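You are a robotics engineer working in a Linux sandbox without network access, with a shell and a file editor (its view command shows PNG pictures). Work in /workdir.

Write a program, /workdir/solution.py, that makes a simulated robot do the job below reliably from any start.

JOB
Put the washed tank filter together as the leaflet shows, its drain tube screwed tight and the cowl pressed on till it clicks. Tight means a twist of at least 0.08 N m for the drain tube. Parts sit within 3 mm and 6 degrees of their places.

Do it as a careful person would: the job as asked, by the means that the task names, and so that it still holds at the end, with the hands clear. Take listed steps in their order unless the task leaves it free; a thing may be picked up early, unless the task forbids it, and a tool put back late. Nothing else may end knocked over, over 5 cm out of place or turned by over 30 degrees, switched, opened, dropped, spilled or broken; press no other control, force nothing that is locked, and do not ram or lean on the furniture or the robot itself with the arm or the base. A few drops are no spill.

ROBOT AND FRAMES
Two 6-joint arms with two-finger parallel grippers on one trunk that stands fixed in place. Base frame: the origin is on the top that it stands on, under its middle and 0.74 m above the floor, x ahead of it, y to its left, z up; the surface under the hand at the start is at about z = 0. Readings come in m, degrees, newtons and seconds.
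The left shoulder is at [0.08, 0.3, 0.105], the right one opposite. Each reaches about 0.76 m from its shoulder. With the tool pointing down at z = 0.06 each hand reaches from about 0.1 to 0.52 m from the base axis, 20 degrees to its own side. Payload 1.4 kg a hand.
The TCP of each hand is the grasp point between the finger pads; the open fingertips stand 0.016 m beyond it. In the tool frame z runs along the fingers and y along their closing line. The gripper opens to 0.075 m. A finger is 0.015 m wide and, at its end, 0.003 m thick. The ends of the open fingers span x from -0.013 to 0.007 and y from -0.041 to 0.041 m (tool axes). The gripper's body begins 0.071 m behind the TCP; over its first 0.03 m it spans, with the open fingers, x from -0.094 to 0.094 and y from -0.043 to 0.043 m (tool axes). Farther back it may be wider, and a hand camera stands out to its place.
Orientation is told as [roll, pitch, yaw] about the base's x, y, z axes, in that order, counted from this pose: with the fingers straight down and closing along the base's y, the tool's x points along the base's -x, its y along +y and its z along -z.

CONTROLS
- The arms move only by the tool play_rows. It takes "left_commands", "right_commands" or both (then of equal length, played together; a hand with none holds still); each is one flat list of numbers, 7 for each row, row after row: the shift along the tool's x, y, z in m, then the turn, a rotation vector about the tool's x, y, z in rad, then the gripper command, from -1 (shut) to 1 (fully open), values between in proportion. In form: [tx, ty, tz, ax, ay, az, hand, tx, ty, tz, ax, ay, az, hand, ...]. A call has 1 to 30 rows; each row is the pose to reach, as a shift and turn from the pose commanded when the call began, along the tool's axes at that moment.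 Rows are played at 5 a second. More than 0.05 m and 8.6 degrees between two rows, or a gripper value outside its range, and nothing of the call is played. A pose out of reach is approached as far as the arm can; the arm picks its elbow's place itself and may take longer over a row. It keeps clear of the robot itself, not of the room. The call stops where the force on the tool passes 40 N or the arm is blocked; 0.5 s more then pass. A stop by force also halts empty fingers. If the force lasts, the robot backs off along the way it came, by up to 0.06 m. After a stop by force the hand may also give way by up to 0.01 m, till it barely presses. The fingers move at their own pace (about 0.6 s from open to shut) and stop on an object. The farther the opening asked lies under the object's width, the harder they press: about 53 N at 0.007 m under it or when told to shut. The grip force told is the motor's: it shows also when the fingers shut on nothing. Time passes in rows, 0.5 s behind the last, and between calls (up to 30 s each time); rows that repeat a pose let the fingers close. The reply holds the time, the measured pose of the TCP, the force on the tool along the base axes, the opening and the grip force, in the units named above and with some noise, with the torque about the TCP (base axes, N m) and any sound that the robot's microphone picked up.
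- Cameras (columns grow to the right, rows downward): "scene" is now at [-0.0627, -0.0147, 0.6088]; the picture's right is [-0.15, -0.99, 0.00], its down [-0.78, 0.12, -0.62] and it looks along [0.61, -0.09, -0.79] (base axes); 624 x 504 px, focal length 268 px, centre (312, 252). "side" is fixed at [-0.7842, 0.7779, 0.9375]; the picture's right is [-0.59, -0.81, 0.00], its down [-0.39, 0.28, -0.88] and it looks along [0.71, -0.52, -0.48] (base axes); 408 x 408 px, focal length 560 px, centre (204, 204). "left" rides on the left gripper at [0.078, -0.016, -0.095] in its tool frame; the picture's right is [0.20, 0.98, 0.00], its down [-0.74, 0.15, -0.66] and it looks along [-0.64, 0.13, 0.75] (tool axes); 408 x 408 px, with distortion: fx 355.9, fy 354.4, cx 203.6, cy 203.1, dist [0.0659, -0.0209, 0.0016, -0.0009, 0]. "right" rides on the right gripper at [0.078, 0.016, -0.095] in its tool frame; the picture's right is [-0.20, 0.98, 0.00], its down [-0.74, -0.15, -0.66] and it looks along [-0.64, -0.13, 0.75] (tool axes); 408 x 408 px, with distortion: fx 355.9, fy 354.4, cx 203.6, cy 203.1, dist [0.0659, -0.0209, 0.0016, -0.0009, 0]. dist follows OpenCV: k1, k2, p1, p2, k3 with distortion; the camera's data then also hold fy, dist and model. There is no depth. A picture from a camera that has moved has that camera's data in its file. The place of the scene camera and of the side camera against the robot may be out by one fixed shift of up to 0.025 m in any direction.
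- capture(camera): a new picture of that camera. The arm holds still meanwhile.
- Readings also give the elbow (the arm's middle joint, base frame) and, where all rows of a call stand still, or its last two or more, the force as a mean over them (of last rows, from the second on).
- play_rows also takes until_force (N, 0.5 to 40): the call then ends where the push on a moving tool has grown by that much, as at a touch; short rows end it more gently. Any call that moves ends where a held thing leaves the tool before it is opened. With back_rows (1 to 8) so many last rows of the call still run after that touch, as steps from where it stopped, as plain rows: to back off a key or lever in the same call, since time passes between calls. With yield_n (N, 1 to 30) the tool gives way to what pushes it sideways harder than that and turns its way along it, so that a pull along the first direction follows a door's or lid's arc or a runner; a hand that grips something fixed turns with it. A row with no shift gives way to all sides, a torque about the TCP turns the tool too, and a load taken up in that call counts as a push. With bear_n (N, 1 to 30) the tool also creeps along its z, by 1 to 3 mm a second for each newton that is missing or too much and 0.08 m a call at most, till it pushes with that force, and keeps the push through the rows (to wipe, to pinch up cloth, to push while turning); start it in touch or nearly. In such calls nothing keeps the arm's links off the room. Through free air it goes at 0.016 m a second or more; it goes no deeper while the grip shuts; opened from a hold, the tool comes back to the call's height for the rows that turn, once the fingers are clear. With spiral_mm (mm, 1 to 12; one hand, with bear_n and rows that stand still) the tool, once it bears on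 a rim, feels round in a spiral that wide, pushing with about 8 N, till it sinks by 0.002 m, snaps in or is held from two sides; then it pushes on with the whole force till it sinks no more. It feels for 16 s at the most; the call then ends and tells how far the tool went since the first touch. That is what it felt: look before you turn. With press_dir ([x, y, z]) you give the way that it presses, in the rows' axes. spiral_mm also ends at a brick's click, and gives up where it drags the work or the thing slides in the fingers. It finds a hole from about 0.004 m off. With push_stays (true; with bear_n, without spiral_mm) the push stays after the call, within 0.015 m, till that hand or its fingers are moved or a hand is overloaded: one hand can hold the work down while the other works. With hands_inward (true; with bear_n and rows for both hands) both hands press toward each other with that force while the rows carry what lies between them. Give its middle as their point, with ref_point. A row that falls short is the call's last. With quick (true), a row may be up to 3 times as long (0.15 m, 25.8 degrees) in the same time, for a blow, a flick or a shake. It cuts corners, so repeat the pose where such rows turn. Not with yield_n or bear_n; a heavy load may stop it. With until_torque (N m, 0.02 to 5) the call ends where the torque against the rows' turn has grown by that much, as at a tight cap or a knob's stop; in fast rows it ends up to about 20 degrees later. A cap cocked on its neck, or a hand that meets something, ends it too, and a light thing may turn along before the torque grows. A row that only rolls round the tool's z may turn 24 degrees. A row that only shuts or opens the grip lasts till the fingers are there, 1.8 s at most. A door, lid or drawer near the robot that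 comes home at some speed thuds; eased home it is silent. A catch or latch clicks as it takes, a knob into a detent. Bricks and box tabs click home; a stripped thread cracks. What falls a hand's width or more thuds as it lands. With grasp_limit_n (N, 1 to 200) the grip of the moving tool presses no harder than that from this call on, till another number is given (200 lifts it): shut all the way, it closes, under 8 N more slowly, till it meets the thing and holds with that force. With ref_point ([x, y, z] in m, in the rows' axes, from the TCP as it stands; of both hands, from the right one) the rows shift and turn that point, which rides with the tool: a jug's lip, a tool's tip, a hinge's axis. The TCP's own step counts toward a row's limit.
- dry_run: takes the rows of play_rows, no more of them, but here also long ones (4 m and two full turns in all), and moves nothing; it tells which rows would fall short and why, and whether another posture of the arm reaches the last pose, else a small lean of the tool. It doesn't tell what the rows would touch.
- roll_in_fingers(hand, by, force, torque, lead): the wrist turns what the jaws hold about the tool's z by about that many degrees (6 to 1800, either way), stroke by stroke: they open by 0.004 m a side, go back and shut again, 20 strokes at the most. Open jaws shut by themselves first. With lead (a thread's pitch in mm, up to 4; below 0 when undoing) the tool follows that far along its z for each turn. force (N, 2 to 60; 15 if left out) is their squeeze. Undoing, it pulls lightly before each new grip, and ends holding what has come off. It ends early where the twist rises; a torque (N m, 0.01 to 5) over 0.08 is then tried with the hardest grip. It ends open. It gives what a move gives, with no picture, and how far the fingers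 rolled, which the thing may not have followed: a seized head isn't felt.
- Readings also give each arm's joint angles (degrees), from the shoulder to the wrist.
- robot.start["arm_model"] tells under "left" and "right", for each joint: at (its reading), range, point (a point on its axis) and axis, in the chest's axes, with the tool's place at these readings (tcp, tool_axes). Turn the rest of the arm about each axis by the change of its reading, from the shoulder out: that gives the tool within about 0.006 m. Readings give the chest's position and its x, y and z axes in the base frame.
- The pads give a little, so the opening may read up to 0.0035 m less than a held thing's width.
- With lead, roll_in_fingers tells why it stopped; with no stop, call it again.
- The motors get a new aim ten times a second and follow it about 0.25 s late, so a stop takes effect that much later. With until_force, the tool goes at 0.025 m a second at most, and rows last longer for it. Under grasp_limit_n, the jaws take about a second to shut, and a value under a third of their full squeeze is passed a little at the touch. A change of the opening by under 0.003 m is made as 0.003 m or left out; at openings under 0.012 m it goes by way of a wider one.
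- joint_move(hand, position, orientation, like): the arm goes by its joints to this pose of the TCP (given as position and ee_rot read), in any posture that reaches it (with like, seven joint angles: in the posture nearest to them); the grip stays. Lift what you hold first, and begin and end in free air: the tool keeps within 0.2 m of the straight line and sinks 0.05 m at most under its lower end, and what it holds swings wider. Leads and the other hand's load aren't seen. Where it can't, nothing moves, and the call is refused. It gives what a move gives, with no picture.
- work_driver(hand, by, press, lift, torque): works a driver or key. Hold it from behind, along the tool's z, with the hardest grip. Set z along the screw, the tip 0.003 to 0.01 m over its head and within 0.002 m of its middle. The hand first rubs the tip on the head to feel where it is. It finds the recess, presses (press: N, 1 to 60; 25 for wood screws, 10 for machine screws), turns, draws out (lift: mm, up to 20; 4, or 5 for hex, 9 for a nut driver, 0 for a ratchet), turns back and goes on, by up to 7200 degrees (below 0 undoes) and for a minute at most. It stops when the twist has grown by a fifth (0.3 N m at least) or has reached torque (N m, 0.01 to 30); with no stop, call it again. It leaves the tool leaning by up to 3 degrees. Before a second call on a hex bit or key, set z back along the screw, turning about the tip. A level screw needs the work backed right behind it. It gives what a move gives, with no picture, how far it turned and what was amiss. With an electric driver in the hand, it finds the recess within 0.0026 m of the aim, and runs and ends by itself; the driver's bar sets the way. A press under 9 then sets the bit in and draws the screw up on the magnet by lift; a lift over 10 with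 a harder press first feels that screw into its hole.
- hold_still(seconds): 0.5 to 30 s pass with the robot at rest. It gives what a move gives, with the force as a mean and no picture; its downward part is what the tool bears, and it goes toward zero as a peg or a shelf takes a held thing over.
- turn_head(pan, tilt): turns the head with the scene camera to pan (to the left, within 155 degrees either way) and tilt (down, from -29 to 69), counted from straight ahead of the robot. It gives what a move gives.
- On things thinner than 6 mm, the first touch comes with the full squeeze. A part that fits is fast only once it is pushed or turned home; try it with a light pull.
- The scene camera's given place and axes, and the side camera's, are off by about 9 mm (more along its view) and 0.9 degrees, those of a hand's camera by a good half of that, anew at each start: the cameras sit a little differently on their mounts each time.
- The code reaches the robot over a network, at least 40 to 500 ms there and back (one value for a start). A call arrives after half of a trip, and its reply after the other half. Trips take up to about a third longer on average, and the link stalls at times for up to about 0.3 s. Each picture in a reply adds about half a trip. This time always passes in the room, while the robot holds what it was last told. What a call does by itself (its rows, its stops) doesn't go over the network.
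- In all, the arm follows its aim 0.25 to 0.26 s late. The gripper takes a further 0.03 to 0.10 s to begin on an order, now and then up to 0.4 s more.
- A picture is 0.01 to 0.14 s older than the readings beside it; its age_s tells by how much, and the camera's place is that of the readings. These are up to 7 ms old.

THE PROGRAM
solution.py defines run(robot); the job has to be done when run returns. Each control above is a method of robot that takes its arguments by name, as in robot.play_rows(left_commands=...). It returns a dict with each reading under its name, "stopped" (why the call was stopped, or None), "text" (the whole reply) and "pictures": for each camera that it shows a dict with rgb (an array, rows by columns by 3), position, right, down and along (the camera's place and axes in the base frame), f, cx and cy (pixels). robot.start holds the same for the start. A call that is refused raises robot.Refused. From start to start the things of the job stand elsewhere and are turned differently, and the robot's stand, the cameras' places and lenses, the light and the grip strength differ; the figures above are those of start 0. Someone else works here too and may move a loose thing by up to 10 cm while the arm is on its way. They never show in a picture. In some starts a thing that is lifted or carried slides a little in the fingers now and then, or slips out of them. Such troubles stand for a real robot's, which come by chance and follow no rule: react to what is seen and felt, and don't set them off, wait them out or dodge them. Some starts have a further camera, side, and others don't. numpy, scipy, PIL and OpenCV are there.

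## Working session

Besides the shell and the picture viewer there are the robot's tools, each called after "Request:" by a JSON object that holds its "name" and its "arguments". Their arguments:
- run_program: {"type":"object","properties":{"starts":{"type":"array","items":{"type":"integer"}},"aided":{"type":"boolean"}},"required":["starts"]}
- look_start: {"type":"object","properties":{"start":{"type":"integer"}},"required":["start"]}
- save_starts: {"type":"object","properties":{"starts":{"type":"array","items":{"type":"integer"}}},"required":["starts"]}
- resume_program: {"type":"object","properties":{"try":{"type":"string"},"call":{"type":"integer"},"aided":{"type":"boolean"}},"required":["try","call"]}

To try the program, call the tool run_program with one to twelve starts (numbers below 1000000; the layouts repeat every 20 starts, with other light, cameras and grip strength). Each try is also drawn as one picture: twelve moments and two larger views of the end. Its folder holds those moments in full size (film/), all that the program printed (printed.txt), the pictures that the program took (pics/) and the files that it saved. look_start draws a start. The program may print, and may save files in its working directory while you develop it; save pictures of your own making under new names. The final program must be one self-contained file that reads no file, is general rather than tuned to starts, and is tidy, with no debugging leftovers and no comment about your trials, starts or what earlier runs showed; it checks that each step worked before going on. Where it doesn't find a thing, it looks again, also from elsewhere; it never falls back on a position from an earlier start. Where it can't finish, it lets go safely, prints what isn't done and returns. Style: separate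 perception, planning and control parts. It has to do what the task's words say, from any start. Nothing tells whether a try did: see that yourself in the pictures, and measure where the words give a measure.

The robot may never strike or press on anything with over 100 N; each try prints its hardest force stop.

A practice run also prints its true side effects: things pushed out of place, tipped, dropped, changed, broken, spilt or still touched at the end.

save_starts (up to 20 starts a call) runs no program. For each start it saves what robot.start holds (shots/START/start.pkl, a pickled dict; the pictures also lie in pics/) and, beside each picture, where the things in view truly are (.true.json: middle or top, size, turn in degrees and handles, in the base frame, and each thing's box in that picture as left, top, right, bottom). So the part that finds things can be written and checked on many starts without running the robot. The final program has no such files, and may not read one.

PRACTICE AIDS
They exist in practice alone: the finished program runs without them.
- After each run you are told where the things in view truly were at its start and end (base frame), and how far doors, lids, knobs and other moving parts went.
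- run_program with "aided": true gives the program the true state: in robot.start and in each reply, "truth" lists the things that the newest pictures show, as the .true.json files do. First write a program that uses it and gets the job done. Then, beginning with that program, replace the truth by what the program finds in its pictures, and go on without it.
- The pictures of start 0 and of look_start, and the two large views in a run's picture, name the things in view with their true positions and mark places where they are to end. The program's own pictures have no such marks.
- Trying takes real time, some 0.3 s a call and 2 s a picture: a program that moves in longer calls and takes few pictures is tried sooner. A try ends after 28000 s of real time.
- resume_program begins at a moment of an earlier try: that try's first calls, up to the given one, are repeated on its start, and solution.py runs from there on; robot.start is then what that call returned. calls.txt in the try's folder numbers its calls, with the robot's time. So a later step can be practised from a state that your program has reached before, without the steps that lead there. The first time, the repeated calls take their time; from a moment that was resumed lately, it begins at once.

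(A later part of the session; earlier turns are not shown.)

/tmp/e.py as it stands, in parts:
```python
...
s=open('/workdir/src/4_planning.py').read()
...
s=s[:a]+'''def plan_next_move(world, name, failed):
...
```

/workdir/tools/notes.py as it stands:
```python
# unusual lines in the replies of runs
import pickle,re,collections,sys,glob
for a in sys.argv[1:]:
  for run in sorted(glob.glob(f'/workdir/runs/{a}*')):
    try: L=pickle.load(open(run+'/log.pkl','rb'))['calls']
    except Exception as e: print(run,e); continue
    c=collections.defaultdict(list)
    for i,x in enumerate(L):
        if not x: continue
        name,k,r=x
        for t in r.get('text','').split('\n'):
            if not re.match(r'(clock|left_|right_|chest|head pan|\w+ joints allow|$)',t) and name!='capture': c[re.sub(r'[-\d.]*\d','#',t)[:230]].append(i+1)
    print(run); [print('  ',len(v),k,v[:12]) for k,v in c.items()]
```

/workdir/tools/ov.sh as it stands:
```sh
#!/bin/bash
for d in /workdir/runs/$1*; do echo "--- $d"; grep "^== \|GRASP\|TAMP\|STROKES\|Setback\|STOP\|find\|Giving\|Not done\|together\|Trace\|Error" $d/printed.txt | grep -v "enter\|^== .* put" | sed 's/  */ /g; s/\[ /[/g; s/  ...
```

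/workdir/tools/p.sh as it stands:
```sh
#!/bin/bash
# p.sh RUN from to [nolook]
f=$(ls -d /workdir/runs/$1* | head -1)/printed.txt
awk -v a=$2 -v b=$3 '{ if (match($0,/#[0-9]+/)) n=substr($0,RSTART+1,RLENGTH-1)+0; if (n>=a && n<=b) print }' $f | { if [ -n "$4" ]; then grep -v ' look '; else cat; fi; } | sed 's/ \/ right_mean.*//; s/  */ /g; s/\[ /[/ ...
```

```bash
cd /workdir && W=140 tools/ov.sh 024 | grep -v "find .* scene span" ; python3 tools/notes.py 024 | cut -c1-200
```

```text
--- /workdir/runs/024_start12
== #4 fit seal (17s)
GRASP seal upright left cost 3.6 tilt 5 h 5 q [-55. 30. 87. 57. 0. 2.] home 1.0s
== #40 tamp_seal (74s)
TAMP left tilt 0 q [-32. 22. 99. 59. -0. -0.]
TAMP left tilt 0 q [-40. 15. 108. 57. -0. 72.]
== #59 fit mesh (111s)
GRASP mesh upright left cost 2.3 tilt 32 h 32 q [-56. 40. 69. 39. -0. -1.] home 0.6s
 #64 find mesh up in left span 0.13 -> q0.63 [383.29 -123.74 7.95] axis [0.16 -0.22] (0.1s)
Setback: the mesh is not where it was
== #64 recover (119s)
== #69 locate mesh (127s)
 #75 find mesh up,ly,st,pe in right span 0.04 -> q0.67 [380.76 -126.74 7.89] axis [-0.11 -0.28] (0.4s)
== #77 fit mesh (139s)
GRASP mesh upright left cost 2.5 tilt 32 h 32 q [-56. 41. 67. 43. -15. -24.] home 0.7s
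== #110 fit basket (200s)
GRASP basket upright left cost 2.0 tilt 22 h 44 q [-64. 35. 72. 51. 1. 2.] home 0.3s
== #144 fit tube (264s)
GRASP tube lying left cost 10.5 tilt 90 h 30 q [-50. 35. 81. 60. -2. 26.] REST [110.86 220. 10.17] axis [1. 0. 0.05] 2.7s
GRASP tube lying left cost 3.2 tilt 70 h 108 q [-17. 10. 123. 63. 7. -15.] home 0.4s
== #210 screw_tube (385s)
STROKES left tilt 12 angle 112 q [-33. 7. 93. 67. -0. -1.]
 #280 play_rows {'until_torque': 0.15} -> STOP stopped in row 12 (left hand): the torque grew by the amount asked | HEARD None
== #282 nip (644s)
== #289 nip -> 0.25
== #290 fit cowl (659s)
GRASP cowl upright left cost 2.1 tilt 25 h 6 q [-55. 29. 91. 35. -0. -1.] home 0.3s
 #318 play_rows {} -> STOP None | HEARD snap
== #323 leave (721s)
The tank filter is together.
== end #324 looks 105 723s
--- /workdir/runs/024_start14
== #4 fit seal (10s)
GRASP seal upright left cost 3.3 tilt 5 h 5 q [-53. 8. 117. 50. 1. 16.] home 0.9s
== #41 tamp_seal (70s)
TAMP left tilt 0 q [-19. 6. 119. 55. -0. -3.]
TAMP left tilt 0 q [-29. -0. 126. 55. -0. 67.]
== #64 fit mesh (109s)
GRASP mesh upright left cost 1.0 tilt 12 h 32 q [-53. 38. 68. 62. -1. -2.] home 0.7s
== #96 fit basket (170s)
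GRASP basket upright left cost 1.3 tilt 12 h 44 q [-63. 21. 92. 55. 1. 2.] home 0.4s
== #130 fit tube (229s)
GRASP tube upright left cost 1.7 tilt 32 h 101 q [-39. -2. 110. 40. 0. 1.] home 0.2s
== #175 screw_tube (321s)
STROKES left tilt 12 angle 112 q [-19. -9. 109. 68. -1. -3.]
 #232 find board up in left span 0.13 -> q0.78 [251.46 10.43 -0.] axis [0.01 -0.01] (0.3s)
 #235 play_rows {'until_torque': 0.15} -> STOP stopped in row 13 (left hand): the torque grew by the amount asked | HEARD None
== #237 nip (559s)
== #244 nip -> 0.23
== #245 fit cowl (576s)
GRASP cowl upright left cost 1.8 tilt 25 h 6 q [-51. 9. 118. 28. 2. 3.] home 0.3s
Setback: the sump is not where it was
== #261 recover (601s)
== #270 fit cowl (622s)
 #275 find board up in left span 0.13 -> q0.00 (0.2s)
 #285 play_rows {} -> STOP None | HEARD snap
== #290 leave (672s)
The tank filter is together.
== end #291 looks 93 673s
--- /workdir/runs/024_start19
== #4 fit seal (16s)
Setback: no hand can take the seal where it is and bring it to its place
== #5 recover (32s)
== #6 locate seal (39s)
 #8 find mesh up in right span 0.13 -> q0.67 [384.77 -144.27 8.02] axis [-0.22 -0.28] (0.1s)
 #12 find seal up,ly,st,pe in right span 0.04 -> q0.70 [282.29 -39.49 8.01] axis [-0.08 -0.15] (0.3s)
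== #14 fit seal (52s)
GRASP seal upright left cost 3.7 tilt 5 h 5 q [-55. 38. 75. 62. 0. 8.] home 0.9s
== #54 tamp_seal (116s)
TAMP left tilt 0 q [-32. 26. 93. 61. -0. -0.]
TAMP left tilt 0 q [-39. 19. 103. 58. -0. 73.]
== #75 fit mesh (155s)
GRASP mesh upright left cost 2.4 tilt 32 h 32 q [-54. 45. 61. 42. 1. 2.] home 0.6s
== #112 fit basket (219s)
GRASP basket upright left cost 2.0 tilt 22 h 44 q [-63. 41. 62. 54. 1. 2.] home 0.3s
== #149 fit tube (286s)
GRASP tube lying left cost 11.6 tilt 90 h 55 q [-51. 41. 70. 63. -4. 22.] REST [131.11 88.89 10.17] axis [0.71 -0.71 0.05] 3.7s
GRASP tube lying right cost 3.4 tilt 60 h 106 q [45. 15. 121. 36. -27. 89.] home 0.5s
== #241 screw_tube (474s)
STROKES left tilt 22 angle 112 q [-32. 2. 101. 56. -0. -0.]
 #313 play_rows {'until_torque': 0.15} -> STOP stopped in row 13 (left hand): the torque grew by the amount asked | HEARD None
== #315 nip (767s)
== #326 nip -> 0.26
== #327 fit cowl (784s)
GRASP cowl upright left cost 2.1 tilt 25 h 6 q [-54. 35. 82. 39. 0. 0.] home 0.2s
 #353 play_rows {} -> STOP None | HEARD snap
== #358 leave (841s)
The tank filter is together.
== end #359 looks 110 844s
--- /workdir/runs/024_start7
== #4 fit seal (16s)
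GRASP seal upright left cost 3.8 tilt 5 h 5 q [-49. 37. 77. 62. -3. -30.] home 0.9s
== #40 tamp_seal (73s)
TAMP left tilt 0 q [-30. 25. 95. 61. -0. 2.]
TAMP left tilt 0 q [-23. 18. 104. 58. -0. -71.]
== #63 fit mesh (112s)
GRASP mesh upright left cost 2.4 tilt 32 h 32 q [-51. 49. 55. 45. 1. 1.] home 0.5s
== #97 fit basket (169s)
GRASP basket upright left cost 2.0 tilt 22 h 44 q [-61. 42. 61. 55. -1. -4.] home 0.3s
== #129 fit tube (223s)
GRASP tube lying right cost 16.2 tilt 90 h 55 q [36. 30. 87. 59. -5. -110.] REST [110.86 -200. 10.17] axis [1. 0. 0.05] 8.7s
GRASP tube lying right cost 2.4 tilt 60 h 106 q [11. 17. 120. 68. -15. 12.] home 0.5s
== #221 screw_tube (424s)
STROKES left tilt 12 angle 112 q [-33. 10. 91. 68. -0. -1.]
 #281 play_rows {'until_torque': 0.15} -> STOP stopped in row 11 (left hand): the torque grew by the amount asked | HEARD None
== #283 nip (671s)
== #290 nip -> 0.09999999999999999
 #293 play_rows {'until_torque': 0.15} -> STOP stopped in row 2 (left hand): the torque grew by the amount asked | HEARD None
== #295 nip (697s)
== #302 nip -> 0.36
== #303 fit cowl (713s)
GRASP cowl upright left cost 2.0 tilt 25 h 6 q [-55. 35. 82. 38. 0. 0.] home 0.3s
 #334 play_rows {} -> STOP None | HEARD snap
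== #339 leave (772s)
The tank filter is together.
== end #340 looks 102 774s
/workdir/runs/024_start12
   1 stopped in row # (left hand): the torque grew by the amount asked; the commanded pose is now the measured one [280]
   1 heard: snap [318]
/workdir/runs/024_start14
   1 stopped in row # (left hand): the torque grew by the amount asked; the commanded pose is now the measured one [235]
   1 heard: snap [285]
/workdir/runs/024_start19
   1 stopped in row # (left hand): the torque grew by the amount asked; the commanded pose is now the measured one [313]
   1 heard: snap [353]
/workdir/runs/024_start7
   2 stopped in row # (left hand): the torque grew by the amount asked; the commanded pose is now the measured one [281, 293]
   1 heard: snap [334]
```

View /workdir/runs/024_start14/film.png

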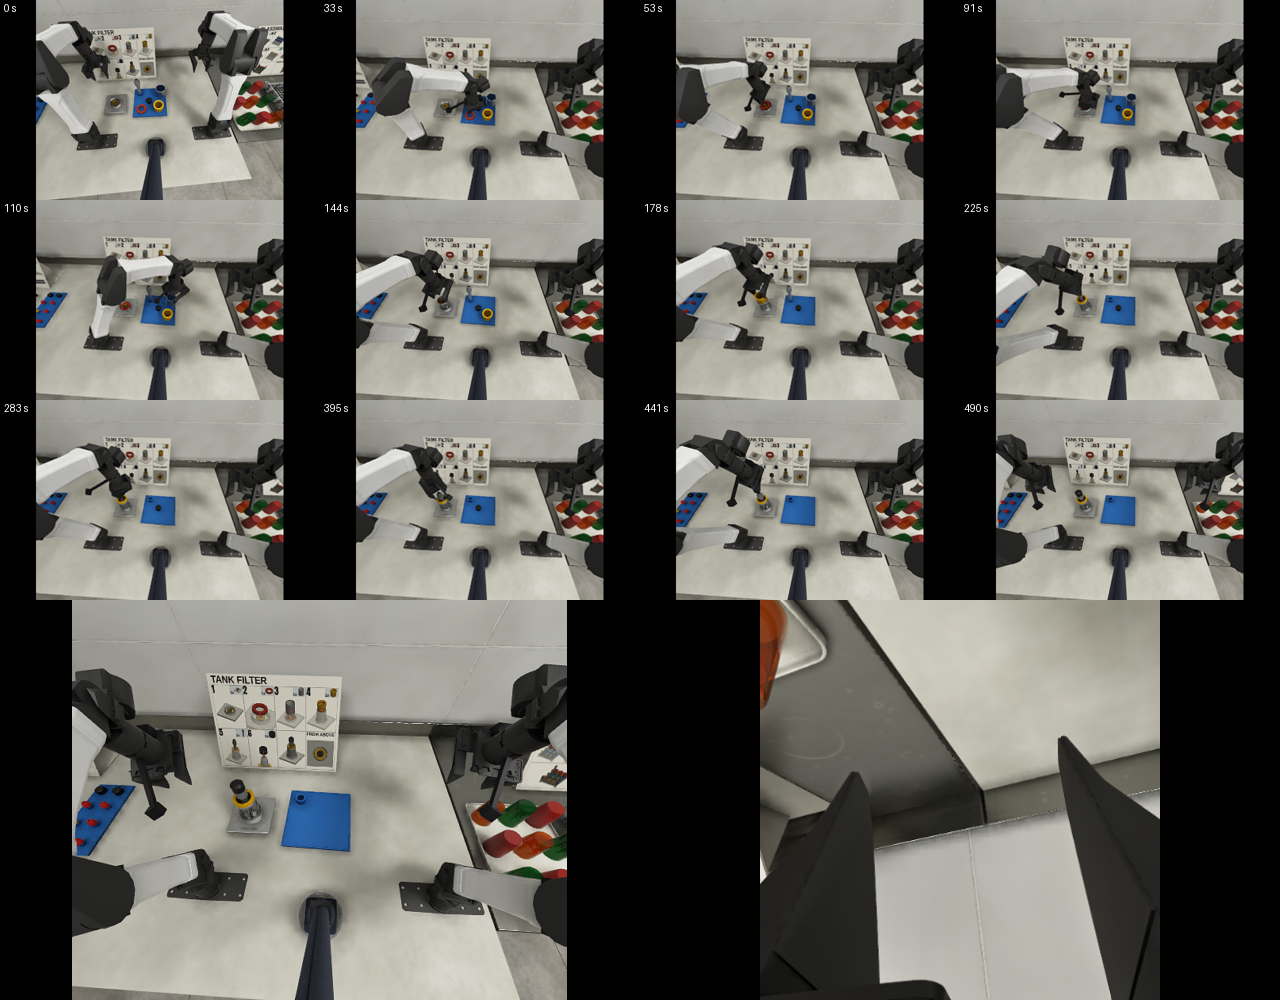

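```bash
cd /workdir && W=175 tools/p.sh 024_start14 176 272 | grep "look\|tube on\|swing.*->\|Setb\|find\|==" | sed 's/ n[0-9]* s\([0-9]*\)/ s\1/g' | cut -c1-150
```

```text
 #178 look left corr [0.16 0.3 0.67]: basket q0.88 s0 | board q0.82 s6 | tube q0.77 s1 | mesh!(0.61) q0.72 s1 | sump q0.50 s2
 tube on sump [-1.83 -0.65 21.07] axis [-0.13 0.24] 
 #180 look left corr [-0.39 -0.21 -0.22]: basket q0.89 s2 | board q0.79 s3 | tube q0.70 s1 | mesh q0.66 s1 | sump q0.50 s1
 tube on sump [-1.95 -0.6 21.25] axis [-0.13 0.2] 
 #182 left swing(1) -> True at [286.79 219.2 136.03] F [1.8, 1.3, -2.8] Tz -0.01 gap 74.9 0.1
 #185 left swing(1) -> True at [285.57 223.29 135.62] F [-1.9, -1.1, 0.1] Tz 0.07 gap 29.1 13.1
 #187 look left corr [-0.44 -0.21 -0.12]: basket q0.85 s0 | tube q0.75 s2 | board q0.71 s3 | sump!(0.33) q0.79 s1 | mesh!(0.27) q0.70 s1
 tube on sump [-2.26 -0.51 20.02] axis [0.11 -0.07] 
 #188 left swing(1) -> True at [282.96 219.02 136.48] F [4.5, -0.4, 1.9] Tz -0.03 gap 47.0 0.0
 #190 left swing(1) -> True at [284.6 223.66 135.86] F [0.0, 0.3, 1.0] Tz 0.03 gap 29.1 12.9
 #192 look left corr [-1.9 -0.3 0.31]: basket q0.82 s4 | tube q0.73 s2 | board q0.60 s3 | sump!(0.39) q0.65 s1 | mesh q0.67 s1
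 tube on sump [-2.36 -0.36 19.43] axis [0.31 -0.17] 
 #193 left swing(1) -> True at [282.02 217.86 135.97] F [-0.5, 0.1, -0.1] Tz 0.02 gap 47.0 0.0
 #197 left swing(1) -> True at [282.57 223.53 135.55] F [1.1, -0.3, 2.4] Tz 0.0 gap 29.1 13.6
 #199 look left corr [-1.93 0.02 -0.39]: basket q0.82 s3 | tube q0.71 s1 | board q0.49 s2 | sump!(0.30) q0.66 s1 | mesh q0.74 s2
 tube on sump [-2.4 -0.22 18.71] axis [0.48 -0.29] 
 #200 left swing(1) -> True at [279.84 218.96 136.6] F [2.1, 0.1, -0.1] Tz -0.04 gap 47.0 0.0
 #203 left swing(1) -> True at [280.25 224.03 135.04] F [3.1, 0.2, 3.1] Tz -0.09 gap 29.1 12.5
 #205 look left corr [-2.29 0.15 -0.05]: basket q0.80 s4 | board q0.47 s2 | tube q0.70 s1 | sump!(0.31) q0.65 s1 | mesh q0.69 s1
 tube on sump [-2.48 -0.09 17.99] axis [0.67 -0.35] 
 #206 left swing(1) -> True at [276.36 218.59 135.75] F [-1.4, 1.9, -1.7] Tz -0.05 gap 47.4 0.1
 #208 left swing(1) -> True at [278.08 223.58 135.22] F [4.5, 0.2, 3.7] Tz 0.01 gap 29.1 13.3
 #210 look left corr [-1.98 0.44 -0.03]: basket q0.82 s3 | board q0.42 s1 | tube q0.72 s2 | sump!(0.34) q0.67 s1 | mesh q0.70 s2
 tube on sump [-2.63 -0.1 17.45] axis [0.88 -0.3] 
 #211 left swing(1) -> True at [273.46 218.89 135.61] F [-0.3, 0.2, -1.7] Tz 0.01 gap 47.4 0.1
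 #213 left swing(1) -> True at [276.59 225.39 135.] F [2.7, -1.9, 2.6] Tz 0.06 gap 29.1 12.9
 #215 look left corr [-2.48 -0.25 -0.09]: basket q0.80 s6 | board q0.38 s2 | tube q0.73 s1 | sump!(0.34) q0.65 s1 | mesh q0.63 s3
 tube on sump [-2.64 -0.07 16.92] axis [1.09 -0.28] 
 #216 left swing(1) -> True at [272.73 218.36 135.89] F [0.8, 0.5, -0.4] Tz -0.02 gap 47.4 0.0
 #220 left swing(1) -> True at [274.04 225.15 135.57] F [5.4, 0.0, 4.3] Tz 0.01 gap 29.1 13.7
 #222 look left corr [-2.16 -0.29 -0.07]: basket q0.81 s5 | board q0.33 s1 | tube q0.70 s1 | sump!(0.35) q0.63 s1 | mesh q0.64 s2
 tube on sump [-2.64 0.03 16.31] axis [1.24 -0.37] 
 #223 left swing(1) -> True at [270.09 218.53 135.9] F [-1.7, 3.7, -1.4] Tz -0.06 gap 47.0 0.0
 #225 left swing(1) -> True at [272.52 224.26 135.19] F [2.0, -0.8, 3.4] Tz 0.11 gap 29.1 16.1
 #227 look left corr [-2.11 -0.62 -0.05]: basket q0.79 s5 | board q0.32 s3 | tube q0.77 s2 | sump!(0.35) q0.66 s1 | mesh q0.63 s3
 tube on sump [-2.63 -0.05 15.93] axis [1.37 -0.19] 
 #228 left swing(1) -> True at [267.22 218.42 135.97] F [1.3, -2.8, 0.5] Tz 0.03 gap 47.0 0.2
 #230 left swing(1) -> True at [270.55 224.86 135.28] F [0.8, 0.9, 1.7] Tz 0.07 gap 29.1 14.5
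 #232 find board up in left span 0.13 -> q0.78 [251.46 10.43 -0.] axis [0.01 -0.01] (0.3s)
 #232 look left corr [-2.28 -0.52 0.41]: basket q0.81 s6 | board q0.29 s2 | tube q0.74 s1 | sump!(0.37) q0.65 s1 | mesh q0.69 s2 | board* q0.78 s0
 tube on sump [-2.6 -0.05 15.17] axis [1.43 -0.2] 
 #233 left swing(1) -> True at [265.54 217.57 135.4] F [3.1, -0.4, 1.7] Tz -0.05 gap 47.4 0.1
 #235 left swing(1) -> False at [266.65 222.89 135.07] F [0.6, 1.3, 0.3] Tz -0.1 gap 29.1 14.3
 #237 look left corr [-1.96 0.24 0.25]: basket q0.86 s6 | board!(0.59) q0.71 s10 | tube q0.68 s1 | sump q0.45 s6 | mesh!(0.32) q0.70 s1
 tube on sump [-2.48 0.25 15.04] axis [1.12 -0.14] 
== #237 nip (559s)
 #238 left swing(1) -> True at [265.98 218.29 135.68] F [-2.2, 1.2, -3.0] Tz 0.02 gap 47.0 0.0
 #239 left swing(1) -> True at [268.21 220.88 136.26] F [0.9, -0.4, 0.9] Tz 0.03 gap 47.0 0.1
 #240 left swing(1) -> True at [266.8 219.11 135.94] F [3.4, -0.7, 1.2] Tz 0.05 gap 47.0 0.0
 #242 left swing(1) -> True at [267.49 221.27 135.7] F [-3.1, 0.1, 0.1] Tz 0.26 gap 29.1 13.3
 #244 look left corr [-0.64 -0.06 0.15]: basket q0.86 s1 | board q0.82 s2 | tube q0.67 s0 | sump q0.57 s1 | mesh q0.70 s0
 tube on sump [-2.51 0.27 15.11] axis [0.99 -0.1] 
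== #244 nip -> 0.23
== #245 fit cowl (576s)
 #246 look scene corr None: board!(0.35) q0.54 s8 | basket!(0.09) q0.68 s13 | sump q0.35 s1 | cowl q0.87 s0 | mesh!(0.12) q0.62 s10 | tube q0.39 s1
 #250 look left corr [1.57 -0.94 -1.45]: board q0.80 s5 | cowl!(0.02) q0.86 s10
 #252 look left corr [-0.01 0.42 -0.98]: board q0.90 s3 | cowl q0.91 s3
 #254 look left corr [-0.16 0.16 -0.73]: board q0.88 s4 | cowl q0.88 s2
 #256 look left corr [0.18 0.26 -0.06]: board q0.85 s3 | cowl q0.91 s1
 #258 look left corr [0.17 -0.02 0.52]: board q0.89 s2 | cowl q0.91 s0
== #258 put cowl (594s)
 #261 look scene corr None: board!(0.56) q0.92 s6 | basket q0.77 s0 | sump!(0.35) q0.57 s10 | mesh!(0.38) q0.48 s6 | tube q0.61 s4
Setback: the sump is not where it was
== #261 recover (601s)
 #264 look scene corr None: board q0.92 s0 | basket!(0.23) q0.82 s8 | sump q0.51 s0 | mesh q0.52 s0 | tube q0.54 s3
 #266 look right corr [5.95 -25.49 -4.44]: board q0.89 s17 | sump q0.30 s2
 #268 look right corr [-9.59 -1.62 -4.51]: basket q0.62 s10 | sump q0.44 s6 | tube q0.65 s3 | mesh q0.54 s4
 tube on sump [-1.66 -0.22 14.45] axis [0.85 -0.25] 
 #270 look right corr [2.98 -1.39 -0.94]: basket q0.75 s4 | sump q0.49 s1 | tube q0.69 s1 | mesh q0.54 s1
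 tube on sump [-1.47 -0.33 14.44] axis [0.78 -0.18] 
== #270 fit cowl (622s)
== #270 put cowl (622s)
```

```bash
cd /workdir && W=175 tools/p.sh 024_start14 270 281 | grep "look\| on sump\|Setb\|find\|==" | sed 's/ n[0-9]* s\([0-9]*\)/ s\1/g; s/in hand.*//' | cut -c1-150;  W=175 tools/p.sh 024_start14 128 180 | grep "look\|basket on sump\|Setb\|find\|==" | sed 's/ n[0-9]* s\([0-9]*\)/ s\1/g; s/in hand.*//' | cut -c1-150; python3 - <<'EOF'
import cv2,numpy as np,glob
ims=[]
for n in (180,187,199,232,274,275):
    f=sorted(glob.glob(f'/workdir/runs/024_start14/v{n:03d}_*.jpg'))[0]; im=cv2.resize(cv2.imread(f),(560,560),interpolation=cv2.INTER_AREA); cv2.putText(im,f.split('/')[-1],(4,16),0,.55,(0,0,255),2); ims.append(im)
cv2.imwrite('/tmp/s.png',np.vstack([np.hstack(ims[:3]),np.hstack(ims[3:])]))
EOF
```

```text
 #270 look right corr [2.98 -1.39 -0.94]: basket q0.75 s4 | sump q0.49 s1 | tube q0.69 s1 | mesh q0.54 s1
 basket on sump [0.15 -0.72 52.24] axis [0.25 0.24] 
 cowl on sump [-22.48 120.96 170.38] axis [0.13 0.28] 
 mesh on sump [-1.08 -1.77 23.61] axis [0.73 0.3] 
 tube on sump [-1.47 -0.33 14.44] axis [0.78 -0.18] 
== #270 fit cowl (622s)
== #270 put cowl (622s)
 #274 look scene corr None: board q0.92 s0 | basket q0.82 s0 | sump q0.47 s0 | tube q0.58 s0 | mesh q0.53 s0
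 #275 find board up in left span 0.13 -> q0.00 (0.2s)
 #275 look left corr [4.18 0.68 2.13]: basket q0.03 s0 | board q0.12 s5 | tube!(0.21) q0.72 s5 | cowl q0.85 s3
 basket on sump [0.14 -0.79 52.24] axis [0.26 0.25] 
 cowl on sump [5.76 -0.71 175.29] axis [-0.13 -0.5] 
 tube on sump [-9.73 -1.94 14.49] axis [-0.18 -0.04] 
== #275 enter cowl (636s)
 #277 look left corr [2.84 0.53 1.85]: basket!(0.16) q0.85 s4 | board!(0.68) q0.80 s4 | cowl q0.86 s0 | tube q0.76 s1
 basket on sump [-8.15 -0.52 52.33] axis [0.14 0.28] 
 cowl on sump [-9.07 -0.85 159.05] axis [0.03 -0.19] 
 tube on sump [-7.96 -1.01 14.43] axis [-0.19 0.03] 
 #280 look left corr [-0.22 0.09 0.57]: basket q0.85 s2 | board q0.81 s2 | cowl q0.89 s0 | tube q0.73 s0
 basket on sump [-9.47 -0.38 52.35] axis [0.2 0.28] 
 cowl on sump [-9.01 -0.68 155.67] axis [0.06 -0.15] 
 tube on sump [-9.54 -0.87 14.45] axis [0.04 0.04] 
 #130 look left corr [0.53 -0.57 0.22]: basket q0.89 s1 | board q0.82 s1 | sump q0.59 s1 | mesh q0.71 s0 | tube q0.85 s0
 basket on sump [-2.77 0.03 53.02] axis [0.16 -0.04] 
== #130 fit tube (229s)
 #131 look scene corr None: board q0.87 s0 | basket q0.90 s1 | sump q0.49 s0 | tube q0.67 s0 | cowl q0.87 s0 | mesh q0.58 s0
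 #134 look left corr [-0.15 1.17 -1.19]: board q0.99 s3 | tube q0.73 s1
 #136 look left corr [-0.32 0.78 -0.35]: board q0.92 s1 | tube q0.77 s2
 #140 look left corr [-0.76 -0.45 0.02]: board q0.91 s5 | tube q0.79 s1
 #142 look left corr [0.14 0.1 -0.]: board q0.93 s1 | tube q0.81 s3
 #144 look left corr [-0.15 -0.05 -0.03]: board q0.98 s0 | tube q0.77 s0
== #144 put tube (250s)
 #147 look scene corr None: board q0.93 s0 | basket q0.89 s0 | sump q0.49 s0 | cowl q0.86 s0 | mesh q0.59 s0
 #148 look left corr [0. -0. 0.]: tube q0.72 s0
== #148 enter tube (259s)
 #150 look left corr [0.43 -0.85 -0.04]: basket q0.88 s1 | tube q0.73 s1 | board q0.78 s1
 basket on sump [-2.63 -0.01 52.65] axis [0.19 -0.01] 
 #154 look left corr [0.28 -0.02 -0.02]: basket q0.88 s0 | tube q0.70 s0 | board q0.74 s1
 basket on sump [-2.72 -0. 52.66] axis [0.28 0.01] 
 #157 look left corr [0.18 -0.01 -0.08]: basket q0.86 s1 | tube q0.70 s0 | board q0.74 s1 | mesh q0.67 s0
 basket on sump [-2.66 -0.01 52.61] axis [0.23 -0.] 
== #157 enter tube (276s)
 #159 look left corr [-0.18 0.31 -0.23]: basket q0.83 s1 | tube q0.68 s0 | board q0.77 s2 | mesh q0.70 s1 | sump q0.55 s1
 basket on sump [-2.74 -0.06 52.56] axis [0.25 0.04] 
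 #161 look left corr [-0.03 -0.07 0.02]: basket q0.81 s1 | tube q0.67 s0 | board q0.80 s1 | mesh q0.74 s0 | sump q0.51 s0
 basket on sump [-2.72 -0.07 52.59] axis [0.25 0.05] 
 #168 look left corr [-0.69 -0.63 -0.44]: basket q0.73 s7 | board q0.69 s4 | tube q0.60 s0 | mesh!(0.59) q0.74 s0 | sump q0.33 s2
 basket on sump [-2.66 -0.04 52.58] axis [0.24 0.06] 
 #172 look left corr [-0.23 -0.05 0.14]: basket q0.75 s1 | board q0.77 s3 | tube q0.63 s0 | mesh q0.73 s0 | sump q0.42 s4
 basket on sump [-2.6 0.03 52.67] axis [0.2 0.02] 
 #175 look left corr [0.22 -0.34 -0.04]: basket q0.85 s1 | board q0.75 s3 | tube q0.71 s0 | mesh q0.77 s0
 basket on sump [-2.53 0.06 52.63] axis [0.19 0.02] 
== #175 screw_tube (321s)
 #178 look left corr [0.16 0.3 0.67]: basket q0.88 s0 | board q0.82 s6 | tube q0.77 s1 | mesh!(0.61) q0.72 s1 | sump q0.50 s2
 basket on sump [-2.49 0.11 52.67] axis [0.2 0.04] 
 #180 look left corr [-0.39 -0.21 -0.22]: basket q0.89 s2 | board q0.79 s3 | tube q0.70 s1 | mesh q0.66 s1 | sump q0.50 s1
 basket on sump [-2.47 0.13 52.71] axis [0.18 0.02] 
```

View /tmp/s.png

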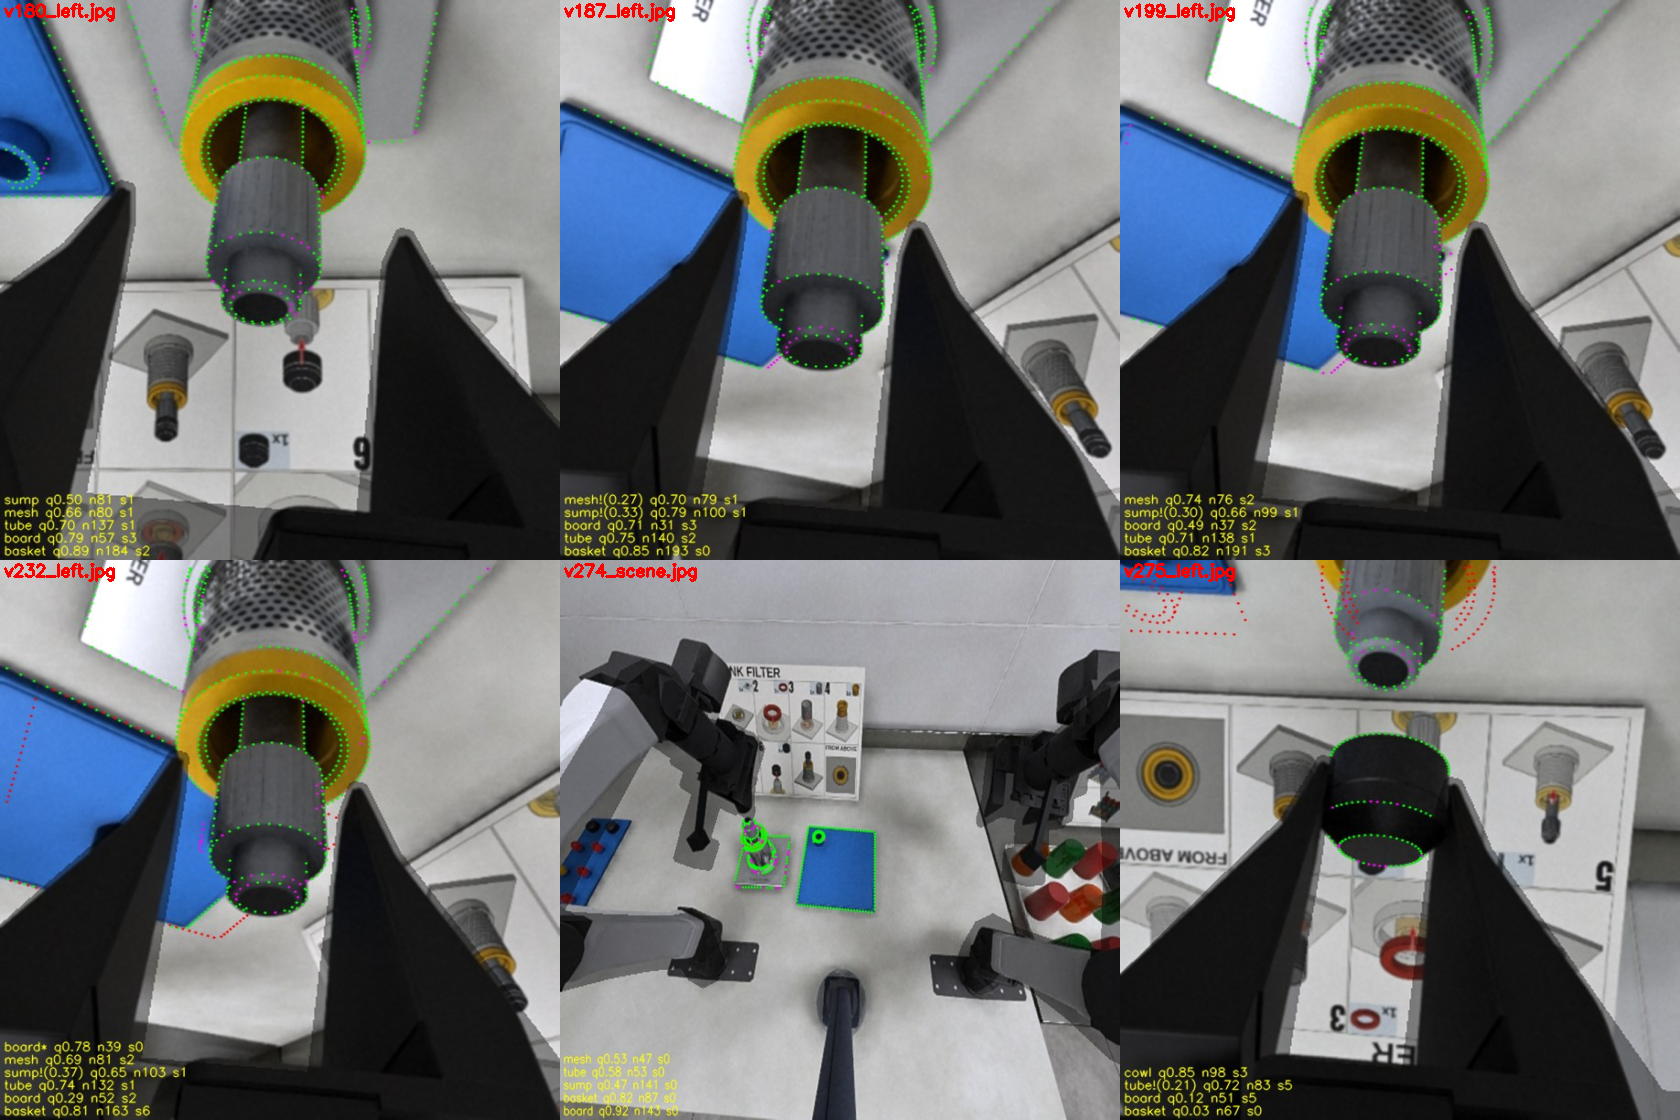

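```bash
cd /workdir && for s in 12 19; do W=175 tools/p.sh 024_start$s 4 4 | grep find; done; W=175 tools/p.sh 024_start7 276 303 | grep "swing\|grasp\|tube on" | cut -c1-130; python3 - <<'EOF'
import cv2,numpy as np,glob
ims=[]
for s in (12,19):
    f=sorted(glob.glob(f'/workdir/runs/024_start{s}/v004_*_f.jpg'))[0]; im=cv2.imread(f); ims.append(cv2.resize(im[130:370,260:520],None,fx=3.4,fy=3.4,interpolation=cv2.INTER_CUBIC))
cv2.imwrite('/tmp/s.png',np.hstack(ims))
EOF
```

```text
 #4 find board up in scene span 0.40 -> q0.74 [310.56 -73.01 0.] axis [-0. 0.01] (2.4s)
 #4 find sump up in scene span 0.40 -> q0.67 [307.76 138.51 0.] axis [-0.01 -0.] (2.2s)
 #4 find seal up in scene span 0.13 -> q0.93 [257.04 -22.68 8.01] axis [-0.05 0.02] (0.1s)
 #4 find basket up in scene span 0.13 -> q0.82 [257.76 -124.22 8.01] axis [-0.11 0.09] (0.1s)
 #4 find cowl up in scene span 0.13 -> q0.76 [310.15 -66.23 8.] axis [-0.02 0.03] (0.1s)
 #4 find mesh up in scene span 0.13 -> q0.47 [345.63 -136.9 8.] axis [0.05 0.1] (0.1s)
 #4 find tube up in scene span 0.01 -> q0.00 (0.0s)
 #4 find tube ly in scene span 0.13 -> q0.64 [315.52 54.5 18.78] axis [0.25 -0.97 0.06] (1.9s)
 #4 find board up in scene span 0.40 -> q0.79 [340.9 -77.61 0.] axis [-0. -0.] (2.3s)
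 #4 find sump up in scene span 0.40 -> q0.63 [338.05 142.82 0.] axis [-0. -0.01] (2.2s)
 #4 find seal up in scene span 0.13 -> q0.90 [288.48 -27.83 8.01] axis [-0.06 0.02] (0.1s)
 #4 find basket up in scene span 0.13 -> q0.86 [287.79 -130.67 8.] axis [-0.04 0.05] (0.1s)
 #4 find cowl up in scene span 0.13 -> q0.77 [340.62 -73.13 8.] axis [-0.01 0.] (0.1s)
 #4 find mesh up in scene span 0.13 -> q0.52 [265.04 -7.57 8.] axis [-0.01 -0.13] (0.1s)
 #4 find tube up in scene span 0.01 -> q0.00 (0.0s)
 #4 find tube ly in scene span 0.13 -> q0.70 [331.18 56.31 17.87] axis [0.33 -0.94 0.05] (1.8s)
 #276 left swing(1) -> True at [332.92 126.94 135.22] F [5.8, -2.1, 3.8] Tz -0.08 gap 29.2 10.0
 tube on sump [-0.13 0.25 14.19] axis [0.08 0.1] 
 #279 left swing(1) -> True at [330.2 120.86 136.8] F [-5.8, 4.0, -4.4] Tz -0.05 gap 47.2 0.1
 #280 left grasp(1) at [330.27 123.01 136.86] F [-0.1, 0.5, 0.6] Tz 0.06 gap 29.2 14.9
 #281 left swing(1) -> False at [330.72 125.96 136.46] F [2.4, -1.3, 1.5] Tz -0.12 gap 29.2 13.5
 tube on sump [-0.18 0.1 14.05] axis [0.05 0.21] 
 #284 left swing(1) -> True at [330.56 123.14 135.9] F [1.7, -0.8, 0.7] Tz 0.0 gap 47.0 0.0
 #285 left swing(1) -> True at [332.22 122.89 136.25] F [4.0, -2.3, 2.9] Tz 0.05 gap 47.0 0.0
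 #286 left swing(1) -> True at [330.48 123.18 137.3] F [3.9, -2.5, 2.4] Tz 0.03 gap 47.0 0.0
 #287 left grasp(1) at [330.47 123.64 137.17] F [-0.3, 0.9, -0.8] Tz -0.02 gap 29.0 14.4
 #288 left swing(1) -> True at [331.84 123.51 136.58] F [2.9, -1.5, 2.6] Tz 0.15 gap 28.9 14.2
 tube on sump [-0.27 0.04 14.64] axis [0. 0.39] 
 #291 left swing(1) -> True at [330.03 121.02 136.58] F [0.7, -1.6, -1.2] Tz 0.01 gap 46.9 0.1
 #292 left grasp(1) at [329.66 122.34 136.82] F [-0.5, -0.4, 0.3] Tz -0.01 gap 29.0 15.0
 #293 left swing(1) -> False at [329.48 122.65 136.74] F [-0.7, 1.3, -0.4] Tz -0.21 gap 29.2 15.0
 tube on sump [-0.08 -0.11 14.24] axis [-0.09 0.35] 
 #296 left swing(1) -> True at [329.82 122.99 136.23] F [2.7, -3.4, 2.1] Tz 0.06 gap 47.0 0.0
 #297 left swing(1) -> True at [331.61 123.89 135.89] F [0.1, 1.5, 1.1] Tz -0.06 gap 47.0 0.0
 #298 left swing(1) -> True at [330.94 122.56 136.26] F [-3.4, 1.8, -2.9] Tz -0.01 gap 47.0 0.0
 #299 left grasp(1) at [331.71 122.51 136.47] F [-0.5, 0.8, -0.7] Tz -0.01 gap 28.9 14.5
 #300 left swing(1) -> True at [331.99 123.1 136.14] F [0.6, -1.1, 1.0] Tz 0.3 gap 28.9 14.7
 tube on sump [-0.06 -0.04 14.21] axis [-0.04 0.28] 
```

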